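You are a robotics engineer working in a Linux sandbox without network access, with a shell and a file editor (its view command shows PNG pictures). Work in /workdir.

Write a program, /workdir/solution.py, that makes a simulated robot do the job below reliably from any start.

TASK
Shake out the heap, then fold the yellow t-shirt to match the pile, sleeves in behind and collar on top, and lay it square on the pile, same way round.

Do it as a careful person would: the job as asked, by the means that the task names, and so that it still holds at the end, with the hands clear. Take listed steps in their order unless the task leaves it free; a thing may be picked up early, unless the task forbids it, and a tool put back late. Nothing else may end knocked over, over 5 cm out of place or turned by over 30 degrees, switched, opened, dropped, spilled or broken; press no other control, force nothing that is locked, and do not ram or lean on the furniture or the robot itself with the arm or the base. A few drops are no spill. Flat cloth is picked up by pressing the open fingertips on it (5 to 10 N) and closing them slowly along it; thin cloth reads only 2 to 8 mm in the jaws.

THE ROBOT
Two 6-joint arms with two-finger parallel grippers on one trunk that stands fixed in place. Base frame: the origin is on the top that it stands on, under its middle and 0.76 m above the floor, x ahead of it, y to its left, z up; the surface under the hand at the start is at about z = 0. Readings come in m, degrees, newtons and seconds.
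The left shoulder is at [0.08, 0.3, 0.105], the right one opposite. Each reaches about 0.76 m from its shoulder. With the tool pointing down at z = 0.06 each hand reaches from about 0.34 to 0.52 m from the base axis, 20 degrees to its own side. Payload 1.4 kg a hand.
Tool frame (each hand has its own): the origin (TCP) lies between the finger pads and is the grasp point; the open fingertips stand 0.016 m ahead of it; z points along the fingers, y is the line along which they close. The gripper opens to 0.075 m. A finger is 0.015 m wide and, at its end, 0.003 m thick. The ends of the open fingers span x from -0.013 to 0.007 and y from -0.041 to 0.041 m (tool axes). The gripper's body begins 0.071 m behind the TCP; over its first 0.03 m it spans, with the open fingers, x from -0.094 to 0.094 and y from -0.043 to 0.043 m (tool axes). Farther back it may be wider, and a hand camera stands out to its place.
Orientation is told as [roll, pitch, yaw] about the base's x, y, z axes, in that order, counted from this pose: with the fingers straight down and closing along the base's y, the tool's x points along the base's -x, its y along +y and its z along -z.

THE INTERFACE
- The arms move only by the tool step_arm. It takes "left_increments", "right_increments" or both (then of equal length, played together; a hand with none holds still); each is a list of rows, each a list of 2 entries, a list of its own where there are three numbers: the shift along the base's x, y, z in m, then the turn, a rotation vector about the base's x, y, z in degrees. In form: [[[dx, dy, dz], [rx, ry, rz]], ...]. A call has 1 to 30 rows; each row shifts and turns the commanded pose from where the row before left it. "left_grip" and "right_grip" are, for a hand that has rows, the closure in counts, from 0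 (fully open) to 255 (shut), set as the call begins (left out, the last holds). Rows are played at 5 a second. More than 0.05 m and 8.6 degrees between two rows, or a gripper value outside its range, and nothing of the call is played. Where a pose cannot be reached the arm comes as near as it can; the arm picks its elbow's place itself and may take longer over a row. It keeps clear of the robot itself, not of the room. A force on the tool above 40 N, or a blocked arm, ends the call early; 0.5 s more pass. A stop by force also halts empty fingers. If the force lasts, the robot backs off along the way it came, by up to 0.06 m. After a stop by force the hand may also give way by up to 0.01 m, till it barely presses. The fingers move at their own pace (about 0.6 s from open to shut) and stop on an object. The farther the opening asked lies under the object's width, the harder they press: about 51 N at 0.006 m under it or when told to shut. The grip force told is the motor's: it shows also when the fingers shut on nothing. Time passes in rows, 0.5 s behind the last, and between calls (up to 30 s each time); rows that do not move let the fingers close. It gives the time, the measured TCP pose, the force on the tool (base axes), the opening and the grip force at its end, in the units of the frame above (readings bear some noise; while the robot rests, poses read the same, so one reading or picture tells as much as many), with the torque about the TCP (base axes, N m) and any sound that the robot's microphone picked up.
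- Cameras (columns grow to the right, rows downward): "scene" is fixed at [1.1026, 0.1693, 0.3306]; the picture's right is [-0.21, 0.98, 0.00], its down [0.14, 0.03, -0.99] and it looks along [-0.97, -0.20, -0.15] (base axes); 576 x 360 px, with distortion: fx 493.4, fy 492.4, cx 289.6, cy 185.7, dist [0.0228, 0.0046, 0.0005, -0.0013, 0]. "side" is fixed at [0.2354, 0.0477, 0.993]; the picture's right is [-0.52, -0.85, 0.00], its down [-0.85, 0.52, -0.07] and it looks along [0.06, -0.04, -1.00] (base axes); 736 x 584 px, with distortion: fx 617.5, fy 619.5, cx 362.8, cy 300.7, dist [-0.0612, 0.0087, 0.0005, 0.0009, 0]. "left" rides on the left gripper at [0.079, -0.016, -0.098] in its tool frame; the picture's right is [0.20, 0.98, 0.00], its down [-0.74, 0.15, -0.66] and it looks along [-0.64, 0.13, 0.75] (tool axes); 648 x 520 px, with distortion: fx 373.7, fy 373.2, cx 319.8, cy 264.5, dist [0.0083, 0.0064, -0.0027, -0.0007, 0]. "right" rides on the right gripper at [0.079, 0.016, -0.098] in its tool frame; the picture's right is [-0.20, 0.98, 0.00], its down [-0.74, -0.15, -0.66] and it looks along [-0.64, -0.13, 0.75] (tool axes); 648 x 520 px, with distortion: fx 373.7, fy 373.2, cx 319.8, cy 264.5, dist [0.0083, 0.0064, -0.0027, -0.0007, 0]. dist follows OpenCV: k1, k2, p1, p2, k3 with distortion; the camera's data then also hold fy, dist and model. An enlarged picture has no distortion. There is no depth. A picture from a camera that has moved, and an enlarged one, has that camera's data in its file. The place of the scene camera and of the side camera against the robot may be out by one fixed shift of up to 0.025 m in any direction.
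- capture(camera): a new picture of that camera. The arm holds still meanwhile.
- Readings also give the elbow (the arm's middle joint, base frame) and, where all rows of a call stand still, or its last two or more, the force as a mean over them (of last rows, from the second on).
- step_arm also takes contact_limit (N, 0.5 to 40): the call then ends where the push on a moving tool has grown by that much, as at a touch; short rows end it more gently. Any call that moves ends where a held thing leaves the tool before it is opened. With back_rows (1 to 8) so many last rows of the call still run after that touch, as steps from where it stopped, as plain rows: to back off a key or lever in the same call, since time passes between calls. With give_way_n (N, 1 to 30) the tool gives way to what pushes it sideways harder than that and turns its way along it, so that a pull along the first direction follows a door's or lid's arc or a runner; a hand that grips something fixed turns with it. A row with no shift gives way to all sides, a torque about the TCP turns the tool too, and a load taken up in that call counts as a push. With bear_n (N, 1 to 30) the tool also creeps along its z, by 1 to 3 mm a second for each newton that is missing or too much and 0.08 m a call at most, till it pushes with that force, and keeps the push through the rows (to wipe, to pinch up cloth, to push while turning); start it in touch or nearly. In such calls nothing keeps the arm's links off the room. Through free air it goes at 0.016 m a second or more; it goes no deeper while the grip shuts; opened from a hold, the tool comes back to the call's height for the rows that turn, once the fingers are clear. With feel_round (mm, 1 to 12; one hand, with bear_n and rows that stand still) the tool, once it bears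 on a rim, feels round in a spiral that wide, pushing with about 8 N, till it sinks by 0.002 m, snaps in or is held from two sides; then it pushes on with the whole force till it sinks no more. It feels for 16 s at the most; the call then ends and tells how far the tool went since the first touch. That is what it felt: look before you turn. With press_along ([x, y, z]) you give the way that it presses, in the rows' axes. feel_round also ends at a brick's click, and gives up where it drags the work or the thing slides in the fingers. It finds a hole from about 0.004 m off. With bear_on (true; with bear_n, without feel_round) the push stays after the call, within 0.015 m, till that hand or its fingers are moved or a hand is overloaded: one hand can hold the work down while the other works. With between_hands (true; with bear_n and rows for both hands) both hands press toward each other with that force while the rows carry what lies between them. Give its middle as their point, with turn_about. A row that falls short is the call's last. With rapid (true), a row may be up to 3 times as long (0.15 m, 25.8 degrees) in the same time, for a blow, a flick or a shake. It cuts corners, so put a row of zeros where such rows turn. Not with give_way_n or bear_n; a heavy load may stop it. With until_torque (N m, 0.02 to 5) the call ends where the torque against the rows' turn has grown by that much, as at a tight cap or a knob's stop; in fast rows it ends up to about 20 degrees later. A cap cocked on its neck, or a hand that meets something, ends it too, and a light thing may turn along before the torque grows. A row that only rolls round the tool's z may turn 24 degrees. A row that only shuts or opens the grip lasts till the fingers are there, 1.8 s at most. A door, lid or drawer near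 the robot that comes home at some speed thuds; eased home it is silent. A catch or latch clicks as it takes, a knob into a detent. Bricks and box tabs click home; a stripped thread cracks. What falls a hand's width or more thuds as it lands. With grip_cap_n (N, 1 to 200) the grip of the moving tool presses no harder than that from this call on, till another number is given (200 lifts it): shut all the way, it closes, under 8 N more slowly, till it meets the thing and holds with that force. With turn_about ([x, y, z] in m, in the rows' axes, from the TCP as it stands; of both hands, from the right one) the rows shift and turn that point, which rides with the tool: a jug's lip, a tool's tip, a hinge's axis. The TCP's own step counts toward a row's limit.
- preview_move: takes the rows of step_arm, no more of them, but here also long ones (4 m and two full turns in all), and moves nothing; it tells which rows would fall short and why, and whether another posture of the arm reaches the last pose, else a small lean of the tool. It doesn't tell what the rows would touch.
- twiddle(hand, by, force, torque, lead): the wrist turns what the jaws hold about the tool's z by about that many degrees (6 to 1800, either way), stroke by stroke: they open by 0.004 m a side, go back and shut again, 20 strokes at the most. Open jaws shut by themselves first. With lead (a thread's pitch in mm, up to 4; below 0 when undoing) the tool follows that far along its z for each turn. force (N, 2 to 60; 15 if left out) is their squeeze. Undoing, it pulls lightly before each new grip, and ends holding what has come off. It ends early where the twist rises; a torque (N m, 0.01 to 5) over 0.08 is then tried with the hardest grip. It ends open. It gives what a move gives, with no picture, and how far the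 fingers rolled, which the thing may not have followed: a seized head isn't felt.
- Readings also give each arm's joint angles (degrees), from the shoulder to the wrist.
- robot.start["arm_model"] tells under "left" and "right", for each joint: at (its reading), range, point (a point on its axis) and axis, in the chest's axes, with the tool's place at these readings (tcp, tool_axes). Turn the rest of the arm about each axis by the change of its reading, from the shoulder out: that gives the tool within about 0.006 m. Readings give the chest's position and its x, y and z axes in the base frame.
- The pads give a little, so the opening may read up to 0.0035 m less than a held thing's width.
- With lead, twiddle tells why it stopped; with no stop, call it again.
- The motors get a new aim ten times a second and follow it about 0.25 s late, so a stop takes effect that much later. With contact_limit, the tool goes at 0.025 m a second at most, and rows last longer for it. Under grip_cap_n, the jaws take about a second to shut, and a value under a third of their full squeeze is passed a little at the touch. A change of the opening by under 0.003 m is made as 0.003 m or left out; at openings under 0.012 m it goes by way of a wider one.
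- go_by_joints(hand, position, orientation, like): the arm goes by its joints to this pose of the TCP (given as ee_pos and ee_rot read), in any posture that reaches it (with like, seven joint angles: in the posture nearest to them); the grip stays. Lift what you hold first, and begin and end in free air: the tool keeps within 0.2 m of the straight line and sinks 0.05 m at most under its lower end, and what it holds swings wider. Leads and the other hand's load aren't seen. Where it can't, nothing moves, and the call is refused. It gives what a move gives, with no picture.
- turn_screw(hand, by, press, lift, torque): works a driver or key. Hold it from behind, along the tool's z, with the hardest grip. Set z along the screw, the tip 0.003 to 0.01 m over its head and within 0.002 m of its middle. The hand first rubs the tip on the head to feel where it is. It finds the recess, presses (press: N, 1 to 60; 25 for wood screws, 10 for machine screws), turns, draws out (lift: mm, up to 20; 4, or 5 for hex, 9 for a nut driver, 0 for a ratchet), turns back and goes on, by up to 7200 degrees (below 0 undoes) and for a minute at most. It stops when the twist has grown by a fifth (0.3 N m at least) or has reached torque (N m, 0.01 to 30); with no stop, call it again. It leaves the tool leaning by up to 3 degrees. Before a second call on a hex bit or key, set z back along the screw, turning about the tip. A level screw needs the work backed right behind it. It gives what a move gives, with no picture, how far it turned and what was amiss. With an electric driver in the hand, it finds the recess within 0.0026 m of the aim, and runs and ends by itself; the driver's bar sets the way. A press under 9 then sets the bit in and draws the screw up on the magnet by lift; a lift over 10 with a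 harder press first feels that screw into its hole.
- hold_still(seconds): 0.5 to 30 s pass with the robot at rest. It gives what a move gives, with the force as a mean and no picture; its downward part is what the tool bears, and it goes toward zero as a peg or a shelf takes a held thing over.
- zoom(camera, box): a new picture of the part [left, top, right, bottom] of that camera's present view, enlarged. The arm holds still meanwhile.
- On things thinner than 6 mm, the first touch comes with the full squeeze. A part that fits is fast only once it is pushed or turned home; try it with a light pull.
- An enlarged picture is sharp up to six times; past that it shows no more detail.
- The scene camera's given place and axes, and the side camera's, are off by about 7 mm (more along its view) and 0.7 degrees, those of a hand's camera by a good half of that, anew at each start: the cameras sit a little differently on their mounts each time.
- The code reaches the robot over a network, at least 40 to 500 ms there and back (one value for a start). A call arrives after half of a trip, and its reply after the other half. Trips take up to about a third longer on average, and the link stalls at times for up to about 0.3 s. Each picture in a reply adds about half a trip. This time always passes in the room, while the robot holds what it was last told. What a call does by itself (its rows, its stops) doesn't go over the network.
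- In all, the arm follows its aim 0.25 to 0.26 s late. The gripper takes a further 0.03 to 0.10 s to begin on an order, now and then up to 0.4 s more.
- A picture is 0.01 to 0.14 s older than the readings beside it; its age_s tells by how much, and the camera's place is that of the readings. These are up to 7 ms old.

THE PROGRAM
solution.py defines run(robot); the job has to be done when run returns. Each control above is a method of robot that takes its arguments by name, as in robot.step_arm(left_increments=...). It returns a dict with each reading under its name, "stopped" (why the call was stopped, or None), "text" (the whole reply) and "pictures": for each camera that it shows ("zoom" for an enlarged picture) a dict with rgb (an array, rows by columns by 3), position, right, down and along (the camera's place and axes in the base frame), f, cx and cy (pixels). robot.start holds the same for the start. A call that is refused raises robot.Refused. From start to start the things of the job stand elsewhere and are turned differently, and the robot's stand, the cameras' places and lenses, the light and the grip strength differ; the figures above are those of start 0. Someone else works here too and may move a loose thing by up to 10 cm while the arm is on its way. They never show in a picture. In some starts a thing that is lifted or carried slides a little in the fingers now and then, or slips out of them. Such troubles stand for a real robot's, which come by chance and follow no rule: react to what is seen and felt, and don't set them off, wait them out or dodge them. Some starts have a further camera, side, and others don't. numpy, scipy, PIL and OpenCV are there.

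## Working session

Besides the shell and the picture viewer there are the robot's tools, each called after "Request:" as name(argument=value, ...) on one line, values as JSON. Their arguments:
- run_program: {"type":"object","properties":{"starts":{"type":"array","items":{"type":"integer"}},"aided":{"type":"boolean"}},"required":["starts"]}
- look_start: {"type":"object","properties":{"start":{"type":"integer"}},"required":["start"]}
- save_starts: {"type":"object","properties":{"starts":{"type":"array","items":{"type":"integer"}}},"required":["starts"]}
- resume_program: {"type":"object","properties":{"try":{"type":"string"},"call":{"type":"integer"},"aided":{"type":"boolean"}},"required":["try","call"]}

Start 0 reads:
time_s: 0.0
left_ee_pos: [0.3951, 0.2964, 0.1166]
left_ee_rot: [-0.3, 1.7, 0.0]
left_wrist_force: [-0.3, 0.5, 0.2]
left_ft_torque: [0.0, 0.03, 0.01]
left_grip_width: 0.0749
left_gripper_force: 0.0
left_joint angles: [0.4, 25.6, 0.0, 75.3, 80.7, 89.6, 0.4]
left_elbow: [0.194, 0.2991, 0.3431]
right_ee_pos: [0.3995, -0.2962, 0.1192]
right_ee_rot: [0.4, 1.5, 0.0]
right_wrist_force: [-1.1, -0.2, -0.5]
right_ft_torque: [-0.02, 0.01, -0.01]
right_grip_width: 0.0749
right_gripper_force: 0.1
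right_joint angles: [0.4, 26.6, 0.0, 73.3, 81.6, 89.6, 0.5]
right_elbow: [0.1979, -0.2988, 0.3411]
chest position: [0.0001, -0.0, 0.1051]
chest axes: [[1.0, 0.0, 0.0], [0.0, 1.0, 0.0], [0.0, 0.0, 1.0]]
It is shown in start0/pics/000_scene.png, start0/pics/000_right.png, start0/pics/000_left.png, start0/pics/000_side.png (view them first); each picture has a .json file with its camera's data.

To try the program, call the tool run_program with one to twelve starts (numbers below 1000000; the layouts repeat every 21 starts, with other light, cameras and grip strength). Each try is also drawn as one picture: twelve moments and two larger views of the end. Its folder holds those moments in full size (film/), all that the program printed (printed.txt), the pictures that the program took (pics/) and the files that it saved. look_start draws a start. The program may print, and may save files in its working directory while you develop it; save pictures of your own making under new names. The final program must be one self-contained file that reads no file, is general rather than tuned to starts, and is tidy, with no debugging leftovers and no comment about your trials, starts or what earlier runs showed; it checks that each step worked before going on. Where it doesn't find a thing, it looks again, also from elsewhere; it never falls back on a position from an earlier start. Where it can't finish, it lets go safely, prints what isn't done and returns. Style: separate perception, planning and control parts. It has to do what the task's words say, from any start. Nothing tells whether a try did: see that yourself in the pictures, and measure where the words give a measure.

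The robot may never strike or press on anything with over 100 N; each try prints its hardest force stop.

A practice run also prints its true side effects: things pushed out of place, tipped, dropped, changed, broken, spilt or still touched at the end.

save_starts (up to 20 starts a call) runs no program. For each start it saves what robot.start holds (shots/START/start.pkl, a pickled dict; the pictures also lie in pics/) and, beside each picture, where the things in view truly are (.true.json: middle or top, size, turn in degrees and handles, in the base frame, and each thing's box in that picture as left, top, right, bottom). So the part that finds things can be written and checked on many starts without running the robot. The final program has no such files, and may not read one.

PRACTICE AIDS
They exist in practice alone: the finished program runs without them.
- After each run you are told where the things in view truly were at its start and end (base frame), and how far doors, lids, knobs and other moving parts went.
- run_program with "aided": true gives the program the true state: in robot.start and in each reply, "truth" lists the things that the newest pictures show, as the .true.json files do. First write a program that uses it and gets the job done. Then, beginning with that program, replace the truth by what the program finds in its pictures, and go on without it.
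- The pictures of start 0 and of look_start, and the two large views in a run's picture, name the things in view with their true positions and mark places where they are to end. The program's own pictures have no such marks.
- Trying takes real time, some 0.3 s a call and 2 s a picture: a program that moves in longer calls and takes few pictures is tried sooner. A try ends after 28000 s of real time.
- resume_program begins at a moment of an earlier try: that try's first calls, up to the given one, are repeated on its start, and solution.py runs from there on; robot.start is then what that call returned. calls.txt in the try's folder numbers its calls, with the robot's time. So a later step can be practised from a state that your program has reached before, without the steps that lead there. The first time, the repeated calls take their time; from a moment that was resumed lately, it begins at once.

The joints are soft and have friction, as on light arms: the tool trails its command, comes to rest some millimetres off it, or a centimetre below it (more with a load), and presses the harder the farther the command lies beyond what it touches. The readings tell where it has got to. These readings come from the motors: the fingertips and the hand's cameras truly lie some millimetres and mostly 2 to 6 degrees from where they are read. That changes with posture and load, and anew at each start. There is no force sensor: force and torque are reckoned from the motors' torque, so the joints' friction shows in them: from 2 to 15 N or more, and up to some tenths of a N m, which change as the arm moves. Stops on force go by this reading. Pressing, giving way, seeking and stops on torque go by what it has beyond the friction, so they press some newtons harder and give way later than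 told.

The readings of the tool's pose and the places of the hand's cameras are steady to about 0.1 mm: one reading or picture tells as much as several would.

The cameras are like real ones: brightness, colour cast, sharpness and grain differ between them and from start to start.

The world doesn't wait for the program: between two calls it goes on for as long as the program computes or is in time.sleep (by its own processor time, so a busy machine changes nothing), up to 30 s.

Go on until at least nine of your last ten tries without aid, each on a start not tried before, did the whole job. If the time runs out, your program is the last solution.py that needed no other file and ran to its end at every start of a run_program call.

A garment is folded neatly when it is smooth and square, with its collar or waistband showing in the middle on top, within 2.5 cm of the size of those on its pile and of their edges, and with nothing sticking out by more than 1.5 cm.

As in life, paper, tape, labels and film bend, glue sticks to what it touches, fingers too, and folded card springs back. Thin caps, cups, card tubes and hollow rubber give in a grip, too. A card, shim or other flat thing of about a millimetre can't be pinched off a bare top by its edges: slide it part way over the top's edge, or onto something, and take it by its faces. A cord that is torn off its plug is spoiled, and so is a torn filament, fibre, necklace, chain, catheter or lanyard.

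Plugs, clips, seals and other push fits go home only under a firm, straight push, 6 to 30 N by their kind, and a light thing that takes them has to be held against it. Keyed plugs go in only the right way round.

```bash
cd /workdir; ls -laR . | head -50; cat start0/pics/*.json; nproc; free -g; python3 -V; pip list 2>/dev/null
```

```text
.:
total 16
drwxr-xr-x  4 agent agent 4096 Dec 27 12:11 .
drwxr-xr-x 22 root  root  4096 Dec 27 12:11 ..
drwxr-xr-x  2 agent agent 4096 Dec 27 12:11 pics
drwxr-xr-x  3 agent agent 4096 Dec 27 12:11 start0

./pics:
total 8
drwxr-xr-x 2 agent agent 4096 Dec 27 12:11 .
drwxr-xr-x 4 agent agent 4096 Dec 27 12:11 ..

./start0:
total 12
drwxr-xr-x 3 agent agent 4096 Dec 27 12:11 .
drwxr-xr-x 4 agent agent 4096 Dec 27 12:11 ..
drwxr-xr-x 2 agent agent 4096 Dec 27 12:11 pics

./start0/pics:
total 1588
drwxr-xr-x 2 agent agent   4096 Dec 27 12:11 .
drwxr-xr-x 3 agent agent   4096 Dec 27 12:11 ..
-rw-r--r-- 1 agent agent    275 Jan  1  1970 000_left.json
-rw-r--r-- 1 agent agent 487142 Jan  1  1970 000_left.png
-rw-r--r-- 1 agent agent    278 Jan  1  1970 000_right.json
-rw-r--r-- 1 agent agent 296226 Jan  1  1970 000_right.png
-rw-r--r-- 1 agent agent    273 Jan  1  1970 000_scene.json
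-rw-r--r-- 1 agent agent 287687 Jan  1  1970 000_scene.png
-rw-r--r-- 1 agent agent    276 Jan  1  1970 000_side.json
-rw-r--r-- 1 agent agent 521896 Jan  1  1970 000_side.png
{"position": [0.3197, 0.28, 0.2158], "right": [-0.2015, 0.9795, -0.0005], "down": [0.7575, 0.1562, 0.6339], "along": [0.621, 0.1274, -0.7735], "f": 373.7, "cx": 319.8, "cy": 264.5, "fy": 373.2, "dist": [0.0083, 0.0064, -0.0027, -0.0007, 0], "model": "radial", "age_s": 0.038}{"position": [0.3224, -0.2795, 0.2188], "right": [0.2058, 0.9786, 0.0006], "down": [0.755, -0.1592, 0.6361], "along": [0.6226, -0.1304, -0.7716], "f": 373.7, "cx": 319.8, "cy": 264.5, "fy": 373.2, "dist": [0.0083, 0.0064, -0.0027, -0.0007, 0], "model": "radial", "age_s": 0.034}{"position": [1.1026, 0.1693, 0.3306], "right": [-0.2054, 0.9787, 0.0], "down": [0.1428, 0.03, -0.9893], "along": [-0.9682, -0.2032, -0.1459], "f": 493.4, "cx": 289.6, "cy": 185.7, "fy": 492.4, "dist": [0.0228, 0.0046, 0.0005, -0.0013, 0], "model": "radial", "age_s": 0.04}{"position": [0.2354, 0.0477, 0.993], "right": [-0.5218, -0.8531, 0.0], "down": [-0.8508, 0.5204, -0.0737], "along": [0.0629, -0.0384, -0.9973], "f": 617.5, "cx": 362.8, "cy": 300.7, "fy": 619.5, "dist": [-0.0612, 0.0087, 0.0005, 0.0009, 0], "model": "radial", "age_s": 0.041}2
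               total        used        free      shared  buff/cache   available
Mem:               3           0           3           0           0           3
Swap:              0           0           0
Python 3.13.15
```

View /workdir/start0/pics/000_scene.png

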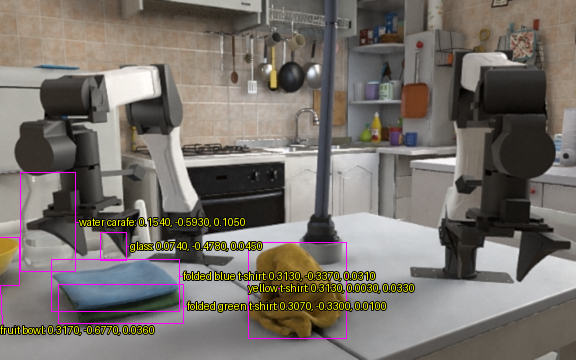

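View /workdir/start0/pics/000_side.png

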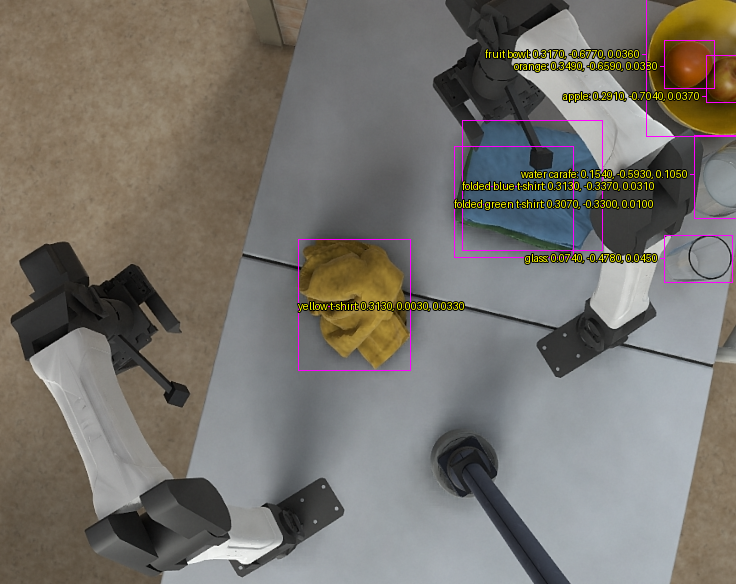

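View /workdir/start0/pics/000_left.png

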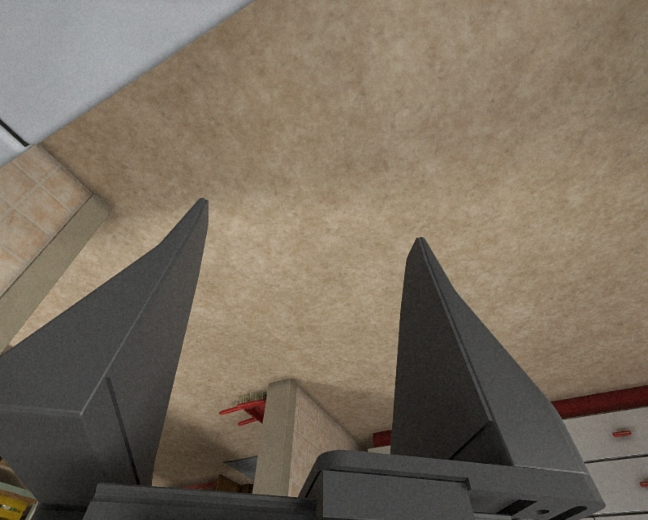

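View /workdir/start0/pics/000_right.png

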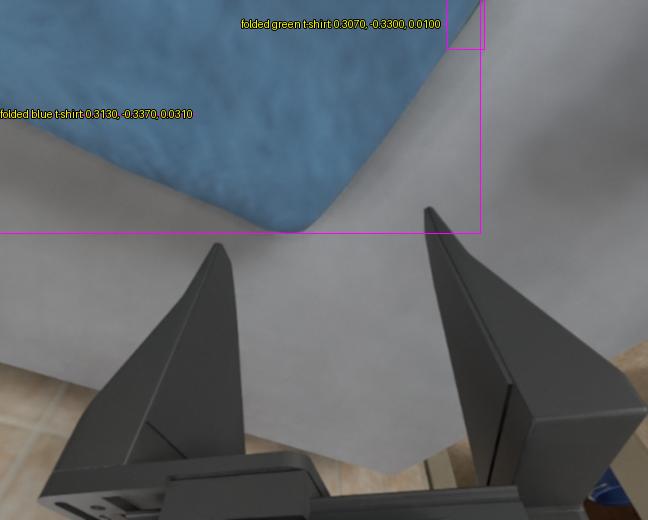

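Request:
save_starts(starts=[0,1,2,3,4,5,6,7,8,9,10,11,12,13,14,15,16,17,18,19])

```text
shots/0: start.pkl, pics/000_scene.true.json, pics/000_right.true.json, pics/000_left.true.json, pics/000_side.true.json
shots/1: start.pkl, pics/000_scene.true.json, pics/000_right.true.json, pics/000_left.true.json, pics/000_side.true.json
shots/2: start.pkl, pics/000_scene.true.json, pics/000_right.true.json, pics/000_left.true.json, pics/000_side.true.json
shots/3: start.pkl, pics/000_scene.true.json, pics/000_right.true.json, pics/000_left.true.json, pics/000_side.true.json
shots/4: start.pkl, pics/000_scene.true.json, pics/000_right.true.json, pics/000_left.true.json, pics/000_side.true.json
shots/5: start.pkl, pics/000_scene.true.json, pics/000_right.true.json, pics/000_left.true.json, pics/000_side.true.json
shots/6: start.pkl, pics/000_scene.true.json, pics/000_right.true.json, pics/000_left.true.json, pics/000_side.true.json
shots/7: start.pkl, pics/000_scene.true.json, pics/000_right.true.json, pics/000_left.true.json, pics/000_side.true.json
shots/8: start.pkl, pics/000_scene.true.json, pics/000_right.true.json, pics/000_left.true.json, pics/000_side.true.json
shots/9: start.pkl, pics/000_scene.true.json, pics/000_right.true.json, pics/000_left.true.json, pics/000_side.true.json
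shots/10: start.pkl, pics/000_scene.true.json, pics/000_right.true.json, pics/000_left.true.json, pics/000_side.true.json
shots/11: start.pkl, pics/000_scene.true.json, pics/000_right.true.json, pics/000_left.true.json, pics/000_side.true.json
shots/12: start.pkl, pics/000_scene.true.json, pics/000_right.true.json, pics/000_left.true.json, pics/000_side.true.json
shots/13: start.pkl, pics/000_scene.true.json, pics/000_right.true.json, pics/000_left.true.json, pics/000_side.true.json
shots/14: start.pkl, pics/000_scene.true.json, pics/000_right.true.json, pics/000_left.true.json, pics/000_side.true.json
shots/15: start.pkl, pics/000_scene.true.json, pics/000_right.true.json, pics/000_left.true.json, pics/000_side.true.json
shots/16: start.pkl, pics/000_scene.true.json, pics/000_right.true.json, pics/000_left.true.json, pics/000_side.true.json
shots/17: start.pkl, pics/000_scene.true.json, pics/000_right.true.json, pics/000_left.true.json, pics/000_side.true.json
shots/18: start.pkl, pics/000_scene.true.json, pics/000_right.true.json, pics/000_left.true.json, pics/000_side.true.json
shots/19: start.pkl, pics/000_scene.true.json, pics/000_right.true.json, pics/000_left.true.json, pics/000_side.true.json
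```

Request:
save_starts(starts=[20,21,22,23,24,25,26,27,28,29,30,31,32,33,34,35,36,37,38,39])

```text
shots/20: start.pkl, pics/000_scene.true.json, pics/000_right.true.json, pics/000_left.true.json, pics/000_side.true.json
shots/21: start.pkl, pics/000_scene.true.json, pics/000_right.true.json, pics/000_left.true.json, pics/000_side.true.json
shots/22: start.pkl, pics/000_scene.true.json, pics/000_right.true.json, pics/000_left.true.json, pics/000_side.true.json
shots/23: start.pkl, pics/000_scene.true.json, pics/000_right.true.json, pics/000_left.true.json, pics/000_side.true.json
shots/24: start.pkl, pics/000_scene.true.json, pics/000_right.true.json, pics/000_left.true.json, pics/000_side.true.json
shots/25: start.pkl, pics/000_scene.true.json, pics/000_right.true.json, pics/000_left.true.json, pics/000_side.true.json
shots/26: start.pkl, pics/000_scene.true.json, pics/000_right.true.json, pics/000_left.true.json, pics/000_side.true.json
shots/27: start.pkl, pics/000_scene.true.json, pics/000_right.true.json, pics/000_left.true.json, pics/000_side.true.json
shots/28: start.pkl, pics/000_scene.true.json, pics/000_right.true.json, pics/000_left.true.json, pics/000_side.true.json
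shots/29: start.pkl, pics/000_scene.true.json, pics/000_right.true.json, pics/000_left.true.json, pics/000_side.true.json
shots/30: start.pkl, pics/000_scene.true.json, pics/000_right.true.json, pics/000_left.true.json, pics/000_side.true.json
shots/31: start.pkl, pics/000_scene.true.json, pics/000_right.true.json, pics/000_left.true.json, pics/000_side.true.json
shots/32: start.pkl, pics/000_scene.true.json, pics/000_right.true.json, pics/000_left.true.json, pics/000_side.true.json
shots/33: start.pkl, pics/000_scene.true.json, pics/000_right.true.json, pics/000_left.true.json, pics/000_side.true.json
shots/34: start.pkl, pics/000_scene.true.json, pics/000_right.true.json, pics/000_left.true.json, pics/000_side.true.json
shots/35: start.pkl, pics/000_scene.true.json, pics/000_right.true.json, pics/000_left.true.json, pics/000_side.true.json
shots/36: start.pkl, pics/000_scene.true.json, pics/000_right.true.json, pics/000_left.true.json, pics/000_side.true.json
shots/37: start.pkl, pics/000_scene.true.json, pics/000_right.true.json, pics/000_left.true.json, pics/000_side.true.json
shots/38: start.pkl, pics/000_scene.true.json, pics/000_right.true.json, pics/000_left.true.json, pics/000_side.true.json
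shots/39: start.pkl, pics/000_scene.true.json, pics/000_right.true.json, pics/000_left.true.json, pics/000_side.true.json
```

```bash
cd /workdir; ls -la shots/0 shots/0/pics; cat shots/0/pics/000_side.true.json; python3 -c "
import pickle,numpy as np
d=pickle.load(open('shots/0/start.pkl','rb'))
for k,v in d.items():
    if k=='pictures':
        for c,p in v.items(): print(c,{a:(b.shape if a=='rgb' else b) for a,b in p.items()})
    else: print(k,repr(v))
"; python3 -c "
import importlib.metadata as m
for d in m.distributions(): print(d.name,d.version)"; which gcc g++ cc clang
```

```text
shots/0:
total 3860
drwxr-xr-x  3 agent agent    4096 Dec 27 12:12 .
drwxr-xr-x 42 agent agent    4096 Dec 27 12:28 ..
drwxr-xr-x  2 agent agent    4096 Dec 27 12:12 pics
-rw-r--r--  1 agent agent 3938772 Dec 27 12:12 start.pkl

shots/0/pics:
total 1668
drwxr-xr-x 2 agent agent   4096 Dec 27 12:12 .
drwxr-xr-x 3 agent agent   4096 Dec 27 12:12 ..
-rw-r--r-- 1 agent agent    275 Jan  1  1970 000_left.json
-rw-r--r-- 1 agent agent 527836 Jan  1  1970 000_left.png
-rw-r--r-- 1 agent agent   1369 Jan  1  1970 000_left.true.json
-rw-r--r-- 1 agent agent    278 Jan  1  1970 000_right.json
-rw-r--r-- 1 agent agent 316833 Jan  1  1970 000_right.png
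-rw-r--r-- 1 agent agent   1424 Jan  1  1970 000_right.true.json
-rw-r--r-- 1 agent agent    273 Jan  1  1970 000_scene.json
-rw-r--r-- 1 agent agent 284071 Jan  1  1970 000_scene.png
-rw-r--r-- 1 agent agent   1538 Jan  1  1970 000_scene.true.json
-rw-r--r-- 1 agent agent    276 Jan  1  1970 000_side.json
-rw-r--r-- 1 agent agent 532195 Jan  1  1970 000_side.png
-rw-r--r-- 1 agent agent   1597 Jan  1  1970 000_side.true.json
{"time_s": 0.0, "things": [{"name": "yellow t-shirt", "centre": [0.313, 0.003, 0.033], "corners": [[0.195, 0.041, 0.005], [0.214, -0.033, 0.042], [0.369, -0.06, 0.003], [0.421, 0.039, 0.005]], "top_z": 0.116, "own_corners": [[0.352, 0.069, 0.002], [0.328, 0.021, 0.001], [0.21, 0.028, 0.001], [0.405, 0.008, 0.001]], "lies_open": 0.19, "neck": [0.245, -0.041, 0.003], "box": [298, 239, 410, 370]}, {"name": "folded blue t-shirt", "centre": [0.313, -0.337, 0.031], "size": [0.189, 0.229, 0.021], "yaw": 136.0, "tilt": 0, "foot_top_z": [0.021, 0.042], "box": [462, 120, 602, 250]}, {"name": "folded green t-shirt", "centre": [0.307, -0.33, 0.01], "size": [0.189, 0.229, 0.021], "yaw": 133.0, "tilt": 0, "foot_top_z": [-0.002, 0.022], "box": [454, 146, 573, 257]}, {"name": "orange", "centre": [0.349, -0.659, 0.038], "size": [0.074, 0.074, 0.07], "yaw": 48.0, "tilt": 17, "foot_top_z": [-0.009, 0.085], "box": [664, 40, 714, 88]}, {"name": "glass", "centre": [0.074, -0.478, 0.045], "size": [0.068, 0.065, 0.09], "yaw": 34.0, "tilt": 0, "foot_top_z": [0.0, 0.09], "box": [664, 235, 732, 282]}, {"name": "water carafe", "centre": [0.154, -0.593, 0.105], "size": [0.104, 0.101, 0.211], "yaw": 45.0, "tilt": 0, "foot_top_z": [0.0, 0.211], "box": [694, 135, 749, 218]}, {"name": "fruit bowl", "centre": [0.317, -0.677, 0.036], "size": [0.23, 0.219, 0.072], "yaw": 45.0, "tilt":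 0, "foot_top_z": [0.0, 0.072], "box": [646, -4, 748, 136]}, {"name": "apple", "centre": [0.291, -0.704, 0.037], "size": [0.072, 0.07, 0.066], "yaw": 46.0, "tilt": 3, "foot_top_z": [0.002, 0.073], "box": [706, 55, 747, 102]}]}stopped None
text 'time_s: 0.0\nleft_ee_pos: [0.3951, 0.2964, 0.1166]\nleft_ee_rot: [-0.3, 1.7, 0.0]\nleft_wrist_force: [-0.3, 0.5, 0.2]\nleft_ft_torque: [0.0, 0.03, 0.01]\nleft_grip_width: 0.0749\nleft_gripper_force: 0.0\nleft_joint angles: [0.4, 25.6, 0.0, 75.3, 80.7, 89.6, 0.4]\nleft_elbow: [0.194, 0.2991, 0.3431]\nright_ee_pos: [0.3995, -0.2962, 0.1192]\nright_ee_rot: [0.4, 1.5, 0.0]\nright_wrist_force: [-1.1, -0.2, -0.5]\nright_ft_torque: [-0.02, 0.01, -0.01]\nright_grip_width: 0.0749\nright_gripper_force: 0.1\nright_joint angles: [0.4, 26.6, 0.0, 73.3, 81.6, 89.6, 0.5]\nright_elbow: [0.1979, -0.2988, 0.3411]\nchest position: [0.0001, -0.0, 0.1051]\nchest axes: [[1.0, 0.0, 0.0], [0.0, 1.0, 0.0], [0.0, 0.0, 1.0]]'
time_s 0.0
left_ee_pos [0.3951, 0.2964, 0.1166]
left_ee_rot [-0.3, 1.7, 0.0]
left_wrist_force [-0.3, 0.5, 0.2]
left_ft_torque [0.0, 0.03, 0.01]
left_grip_width 0.0749
left_gripper_force 0.0
left_joint angles [0.4, 25.6, 0.0, 75.3, 80.7, 89.6, 0.4]
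left_elbow [0.194, 0.2991, 0.3431]
right_ee_pos [0.3995, -0.2962, 0.1192]
right_ee_rot [0.4, 1.5, 0.0]
right_wrist_force [-1.1, -0.2, -0.5]
right_ft_torque [-0.02, 0.01, -0.01]
right_grip_width 0.0749
right_gripper_force 0.1
right_joint angles [0.4, 26.6, 0.0, 73.3, 81.6, 89.6, 0.5]
right_elbow [0.1979, -0.2988, 0.3411]
chest position [0.0001, -0.0, 0.1051]
chest axes [[1.0, 0.0, 0.0], [0.0, 1.0, 0.0], [0.0, 0.0, 1.0]]
scene {'position': array([1.1026, 0.1693, 0.3306]), 'right': array([-0.2054,  0.9787,  0.    ]), 'down': array([ 0.1428,  0.03  , -0.9893]), 'along': array([-0.9682, -0.2032, -0.1459]), 'f': 493.4, 'cx': 289.6, 'cy': 185.7, 'fy': 492.4, 'dist': array([ 0.0228,  0.0046,  0.0005, -0.0013,  0.    ]), 'model': 'radial', 'age_s': 0.04, 'rgb': (360, 576, 3)}
right {'position': array([ 0.3224, -0.2795,  0.2188]), 'right': array([2.058e-01, 9.786e-01, 6.000e-04]), 'down': array([ 0.755 , -0.1592,  0.6361]), 'along': array([ 0.6226, -0.1304, -0.7716]), 'f': 373.7, 'cx': 319.8, 'cy': 264.5, 'fy': 373.2, 'dist': array([ 0.0083,  0.0064, -0.0027, -0.0007,  0.    ]), 'model': 'radial', 'age_s': 0.034, 'rgb': (520, 648, 3)}
left {'position': array([0.3197, 0.28  , 0.2158]), 'right': array([-2.015e-01,  9.795e-01, -5.000e-04]), 'down': array([0.7575, 0.1562, 0.6339]), 'along': array([ 0.621 ,  0.1274, -0.7735]), 'f': 373.7, 'cx': 319.8, 'cy': 264.5, 'fy': 373.2, 'dist': array([ 0.0083,  0.0064, -0.0027, -0.0007,  0.    ]), 'model': 'radial', 'age_s': 0.038, 'rgb': (520, 648, 3)}
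side {'position': array([0.2354, 0.0477, 0.993 ]), 'right': array([-0.5218, -0.8531,  0.    ]), 'down': array([-0.8508,  0.5204, -0.0737]), 'along': array([ 0.0629, -0.0384, -0.9973]), 'f': 617.5, 'cx': 362.8, 'cy': 300.7, 'fy': 619.5, 'dist': array([-0.0612,  0.0087,  0.0005,  0.0009,  0.    ]), 'model': 'radial', 'age_s': 0.041, 'rgb': (584, 736, 3)}
arm_model {'left': {'at': [0.36, 25.6, 0.0, 75.35, 80.73, 89.64, 0.38], 'range': [[-148.0, 173.0], [-88.0, 118.0], [0.0, 0.0], [2.0, 175.0], [-88.0, 88.0], [2.0, 178.0], [-118.0, 118.0]], 'point': [[0.06, 0.3, -0.0409], [0.08, 0.2998, 0.0], [0.08, 0.2998, 0.0], [0.1941, 0.2991, 0.2381], [0.446, 0.2975, 0.2505], [0.4833, 0.2973, 0.1754], [0.4428, 0.2973, 0.1412]], 'axis': [[0.0, 0.0, -1.0], [0.0064, 1.0, 0.0], [0.0, 0.0, 0.0], [0.0064, 1.0, 0.0], [0.0064, 1.0, 0.0], [0.9996, -0.0064, -0.0293], [0.0294, 0.0061, 0.9996]], 'slides': [False, False, False, False, False, False, False], 'tcp': [0.395, 0.2965, 0.0116], 'tool_axes': [[-0.9996, -0.0004, 0.0294], [-0.0005, 1.0, -0.006], [-0.0294, -0.0061, -0.9996]]}, 'right': {'at': [0.42, 26.61, 0.0, 73.29, 81.64, 89.62, 0.46], 'range': [[-148.0, 173.0], [-88.0, 118.0], [0.0, 0.0], [2.0, 175.0], [-88.0, 88.0], [2.0, 178.0], [-118.0, 118.0]], 'point': [[0.06, -0.3, -0.0409], [0.08, -0.2998, 0.0], [0.08, -0.2998, 0.0], [0.1983, -0.299, 0.2361], [0.4499, -0.2971, 0.253], [0.4874, -0.2969, 0.178], [0.447, -0.2969, 0.1438]], 'axis': [[0.0, 0.0, 1.0], [-0.0073, 1.0, 0.0], [0.0, 0.0, 0.0], [-0.0073, 1.0, 0.0], [-0.0073, 1.0, 0.0], [-0.9996, -0.0073, 0.0269], [-0.0269, 0.0064, -0.9996]], 'slides': [False, False, False, False, False, False, False], 'tcp': [0.3995, -0.2961, 0.014], 'tool_axes': [[-0.9996, 0.0008, 0.0269], [0.0009, 1.0, 0.0064], [-0.0269, 0.0064, -0.9996]]}}
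opencv-python-headless 4.12.0.88
PyOpenGL 3.1.10
scipy 1.16.1
pillow 12.3.0
fsspec 2024.12.0
numpy 2.3.5
absl-py 2.2.2
glfw 2.10.0
mujoco 3.10.0
etils 1.12.0
typing_extensions 4.15.0
importlib_resources 6.4.4
zipp 3.21.0which: no gcc in (/usr/local/sbin:/usr/local/bin:/usr/sbin:/usr/bin:/sbin:/bin)
which: no g++ in (/usr/local/sbin:/usr/local/bin:/usr/sbin:/usr/bin:/sbin:/bin)
which: no cc in (/usr/local/sbin:/usr/local/bin:/usr/sbin:/usr/bin:/sbin:/bin)
which: no clang in (/usr/local/sbin:/usr/local/bin:/usr/sbin:/usr/bin:/sbin:/bin)
```

```bash
cd /workdir; mkdir -p dev/out; cat > dev/common.py <<'EOF'
import pickle, json, numpy as np, cv2, os
def load(s):
    return pickle.load(open(f'/workdir/shots/{s}/start.pkl','rb'))
def truth(s,cam='side'):
    return json.load(open(f'/workdir/shots/{s}/pics/000_{cam}.true.json'))['things']
def save(name,rgb):
    cv2.imwrite('/workdir/dev/out/'+name,cv2.cvtColor(np.ascontiguousarray(rgb),cv2.COLOR_RGB2BGR))
def sheet(ims,cols,size=None,labels=None):
    if size is None: size=ims[0].shape[1::-1]
    rows=(len(ims)+cols-1)//cols
    out=np.zeros((rows*size[1],cols*size[0],3),np.uint8)
    for i,im in enumerate(ims):
        if im.ndim==2: im=np.dstack([im]*3)
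        t=cv2.resize(im,size,interpolation=cv2.INTER_AREA)
        if labels is not None: cv2.putText(t,str(labels[i]),(4,16),0,0.55,(255,0,0),2)
        out[i//cols*size[1]:(i//cols+1)*size[1],i%cols*size[0]:(i%cols+1)*size[0]]=t
    return out
EOF
cd dev; python3 -c "
from common import *
ims=[];sc=[]
for s in range(40):
    d=load(s); P=d['pictures']
    print(s,list(P),[ (np.round(P[c]['position'],2).tolist(),np.round(P[c]['along'],2).tolist(),P[c]['f'],P[c]['rgb'].shape[:2]) for c in ('scene','side') if c in P])
    ims.append(P['side']['rgb']); sc.append(P['scene']['rgb'])
save('side0.png',sheet(ims[:12],4,(480,380),range(12)))
save('side1.png',sheet(ims[12:24],4,(480,380),range(12,24)))
save('scene0.png',sheet(sc[:21],4,(480,300),range(21)))
"
```

```text
0 ['scene', 'right', 'left', 'side'] [([1.1, 0.17, 0.33], [-0.97, -0.2, -0.15], 493.4, (360, 576)), ([0.24, 0.05, 0.99], [0.06, -0.04, -1.0], 617.5, (584, 736))]
1 ['scene', 'right', 'left', 'side'] [([1.11, -0.1, 0.35], [-0.98, 0.11, -0.16], 493.4, (360, 576)), ([0.24, -0.08, 0.99], [0.04, 0.16, -0.99], 610.6, (584, 736))]
2 ['scene', 'right', 'left', 'side'] [([-0.3, -0.65, 0.32], [0.65, 0.75, -0.12], 493.4, (360, 576)), ([-0.1, -0.06, 0.97], [0.28, 0.15, -0.95], 746.2, (584, 736))]
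3 ['scene', 'right', 'left', 'side'] [([0.98, 0.41, 0.38], [-0.84, -0.51, -0.21], 493.4, (360, 576)), ([0.3, 0.04, 0.96], [-0.02, -0.11, -0.99], 514.6, (584, 736))]
4 ['scene', 'right', 'left', 'side'] [([-0.06, -0.74, 0.45], [0.34, 0.89, -0.3], 493.4, (360, 576)), ([0.12, -0.05, 1.01], [0.02, 0.09, -1.0], 667.5, (584, 736))]
5 ['scene', 'right', 'left', 'side'] [([-0.19, -0.72, 0.33], [0.52, 0.84, -0.13], 493.4, (360, 576)), ([0.06, -0.1, 1.0], [0.09, 0.08, -0.99], 538.4, (584, 736))]
6 ['scene', 'right', 'left', 'side'] [([1.3, -0.03, 0.41], [-0.98, 0.03, -0.18], 493.4, (360, 576)), ([0.29, 0.11, 1.0], [-0.07, -0.21, -0.97], 472.8, (584, 736))]
7 ['scene', 'right', 'left', 'side'] [([-0.18, 0.6, 0.32], [0.62, -0.77, -0.15], 493.4, (360, 576)), ([0.09, -0.09, 1.32], [0.15, 0.03, -0.99], 746.2, (584, 736))]
8 ['scene', 'right', 'left', 'side'] [([0.94, 0.24, 0.49], [-0.9, -0.07, -0.44], 493.4, (360, 576)), ([0.04, -0.07, 0.9], [0.41, 0.08, -0.91], 746.2, (584, 736))]
9 ['scene', 'right', 'left', 'side'] [([-0.33, -0.58, 0.47], [0.69, 0.66, -0.29], 493.4, (360, 576)), ([0.41, 0.21, 0.95], [-0.27, -0.35, -0.9], 746.2, (584, 736))]
10 ['scene', 'right', 'left', 'side'] [([-0.11, -0.74, 0.39], [0.41, 0.89, -0.21], 493.4, (360, 576)), ([0.31, -0.19, 0.98], [-0.05, 0.23, -0.97], 576.7, (584, 736))]
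11 ['scene', 'right', 'left', 'side'] [([1.1, -0.07, 0.43], [-0.96, 0.08, -0.25], 493.4, (360, 576)), ([0.37, 0.05, 1.0], [-0.21, -0.09, -0.97], 583.3, (584, 736))]
12 ['scene', 'right', 'left', 'side'] [([1.1, 0.05, 0.42], [-0.97, -0.06, -0.24], 493.4, (360, 576)), ([0.11, -0.04, 1.32], [0.12, -0.01, -0.99], 746.2, (584, 736))]
13 ['scene', 'right', 'left', 'side'] [([-0.2, 0.58, 0.52], [0.55, -0.74, -0.39], 493.4, (360, 576)), ([0.25, -0.07, 1.03], [-0.13, 0.11, -0.99], 493.4, (584, 736))]
14 ['scene', 'right', 'left', 'side'] [([1.03, -0.03, 0.37], [-0.97, 0.04, -0.24], 493.4, (360, 576)), ([0.27, 0.16, 0.93], [0.05, -0.19, -0.98], 666.5, (584, 736))]
15 ['scene', 'right', 'left', 'side'] [([-0.34, 0.61, 0.4], [0.68, -0.7, -0.22], 493.4, (360, 576)), ([0.15, 0.09, 1.01], [0.01, -0.05, -1.0], 524.6, (584, 736))]
16 ['scene', 'right', 'left', 'side'] [([-0.17, 0.46, 0.47], [0.7, -0.62, -0.35], 493.4, (360, 576)), ([0.26, -0.16, 0.94], [-0.03, 0.12, -0.99], 638.9, (584, 736))]
17 ['scene', 'right', 'left', 'side'] [([1.08, -0.05, 0.48], [-0.94, 0.06, -0.32], 493.4, (360, 576)), ([0.14, 0.12, 0.92], [0.2, -0.08, -0.98], 746.2, (584, 736))]
18 ['scene', 'right', 'left', 'side'] [([1.07, -0.13, 0.48], [-0.93, 0.16, -0.33], 493.4, (360, 576)), ([0.3, -0.04, 0.96], [0.04, 0.1, -0.99], 633.7, (584, 736))]
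19 ['scene', 'right', 'left', 'side'] [([0.95, -0.08, 0.36], [-0.98, 0.11, -0.19], 493.0, (360, 576)), ([0.08, -0.05, 1.01], [0.22, 0.03, -0.97], 506.3, (584, 736))]
20 ['scene', 'right', 'left', 'side'] [([1.03, 0.37, 0.37], [-0.87, -0.44, -0.2], 493.4, (360, 576)), ([0.1, -0.0, 0.96], [0.16, -0.06, -0.99], 639.4, (584, 736))]
21 ['scene', 'right', 'left', 'side'] [([1.02, 0.36, 0.37], [-0.88, -0.44, -0.2], 493.4, (360, 576)), ([0.31, -0.08, 1.0], [-0.15, 0.03, -0.99], 653.4, (584, 736))]
22 ['scene', 'right', 'left', 'side'] [([1.09, 0.11, 0.44], [-0.95, -0.14, -0.27], 493.4, (360, 576)), ([0.21, 0.07, 0.99], [0.02, -0.0, -1.0], 534.7, (584, 736))]
23 ['scene', 'right', 'left', 'side'] [([0.92, 0.21, 0.39], [-0.91, -0.3, -0.27], 493.4, (360, 576)), ([0.06, -0.02, 1.01], [0.19, -0.07, -0.98], 582.0, (584, 736))]
24 ['scene', 'right', 'left', 'side'] [([1.06, 0.2, 0.45], [-0.93, -0.24, -0.29], 493.4, (360, 576)), ([0.17, -0.02, 0.94], [0.04, 0.01, -1.0], 561.6, (584, 736))]
25 ['scene', 'right', 'left', 'side'] [([0.88, -0.36, 0.32], [-0.93, 0.33, -0.16], 493.4, (360, 576)), ([0.15, -0.07, 1.01], [0.0, 0.02, -1.0], 610.4, (584, 736))]
26 ['scene', 'right', 'left', 'side'] [([0.92, 0.14, 0.43], [-0.93, -0.2, -0.32], 493.4, (360, 576)), ([0.26, -0.07, 1.01], [-0.01, 0.16, -0.99], 527.4, (584, 736))]
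27 ['scene', 'right', 'left', 'side'] [([-0.25, -0.69, 0.33], [0.59, 0.8, -0.13], 493.4, (360, 576)), ([0.37, -0.0, 0.99], [-0.27, 0.01, -0.96], 684.6, (584, 736))]
28 ['scene', 'right', 'left', 'side'] [([-0.18, 0.6, 0.33], [0.62, -0.77, -0.16], 493.4, (360, 576)), ([0.35, -0.08, 1.0], [-0.06, 0.15, -0.99], 527.8, (584, 736))]
29 ['scene', 'right', 'left', 'side'] [([0.97, -0.19, 0.46], [-0.9, 0.25, -0.36], 493.4, (360, 576)), ([0.1, -0.12, 0.92], [0.36, 0.13, -0.92], 746.2, (584, 736))]
30 ['scene', 'right', 'left', 'side'] [([1.26, 0.28, 0.46], [-0.93, -0.28, -0.23], 493.4, (360, 576)), ([0.35, -0.06, 0.99], [-0.1, 0.08, -0.99], 608.0, (584, 736))]
31 ['scene', 'right', 'left', 'side'] [([-0.21, -0.66, 0.51], [0.53, 0.77, -0.35], 493.4, (360, 576)), ([0.13, -0.16, 1.0], [0.07, 0.21, -0.97], 742.7, (584, 736))]
32 ['scene', 'right', 'left', 'side'] [([1.04, 0.24, 0.48], [-0.9, -0.29, -0.32], 493.4, (360, 576)), ([0.33, 0.1, 1.0], [-0.08, -0.02, -1.0], 514.9, (584, 736))]
33 ['scene', 'right', 'left', 'side'] [([-0.14, -0.55, 0.51], [0.55, 0.73, -0.41], 493.4, (360, 576)), ([0.06, -0.03, 1.31], [0.13, 0.0, -0.99], 746.2, (584, 736))]
34 ['scene', 'right', 'left', 'side'] [([-0.1, -0.65, 0.54], [0.4, 0.81, -0.43], 493.4, (360, 576)), ([0.27, 0.1, 1.03], [-0.01, -0.12, -0.99], 598.8, (584, 736))]
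35 ['scene', 'right', 'left', 'side'] [([0.91, -0.42, 0.32], [-0.81, 0.56, -0.15], 493.4, (360, 576)), ([0.11, 0.13, 0.91], [0.29, -0.12, -0.95], 746.2, (584, 736))]
36 ['scene', 'right', 'left', 'side'] [([-0.27, -0.99, 0.63], [0.43, 0.83, -0.36], 493.4, (360, 576)), ([-0.03, -0.22, 0.96], [0.17, 0.41, -0.9], 746.2, (584, 736))]
37 ['scene', 'right', 'left', 'side'] [([1.08, -0.02, 0.5], [-0.93, 0.03, -0.36], 493.4, (360, 576)), ([0.3, 0.0, 0.96], [-0.12, 0.0, -0.99], 746.2, (584, 736))]
38 ['scene', 'right', 'left', 'side'] [([-0.08, -0.54, 0.49], [0.55, 0.74, -0.4], 493.4, (360, 576)), ([0.2, 0.12, 0.94], [0.13, -0.07, -0.99], 746.2, (584, 736))]
39 ['scene', 'right', 'left', 'side'] [([0.99, 0.37, 0.47], [-0.9, -0.31, -0.32], 493.4, (360, 576)), ([0.29, 0.07, 0.96], [-0.12, -0.06, -0.99], 626.2, (584, 736))]
```

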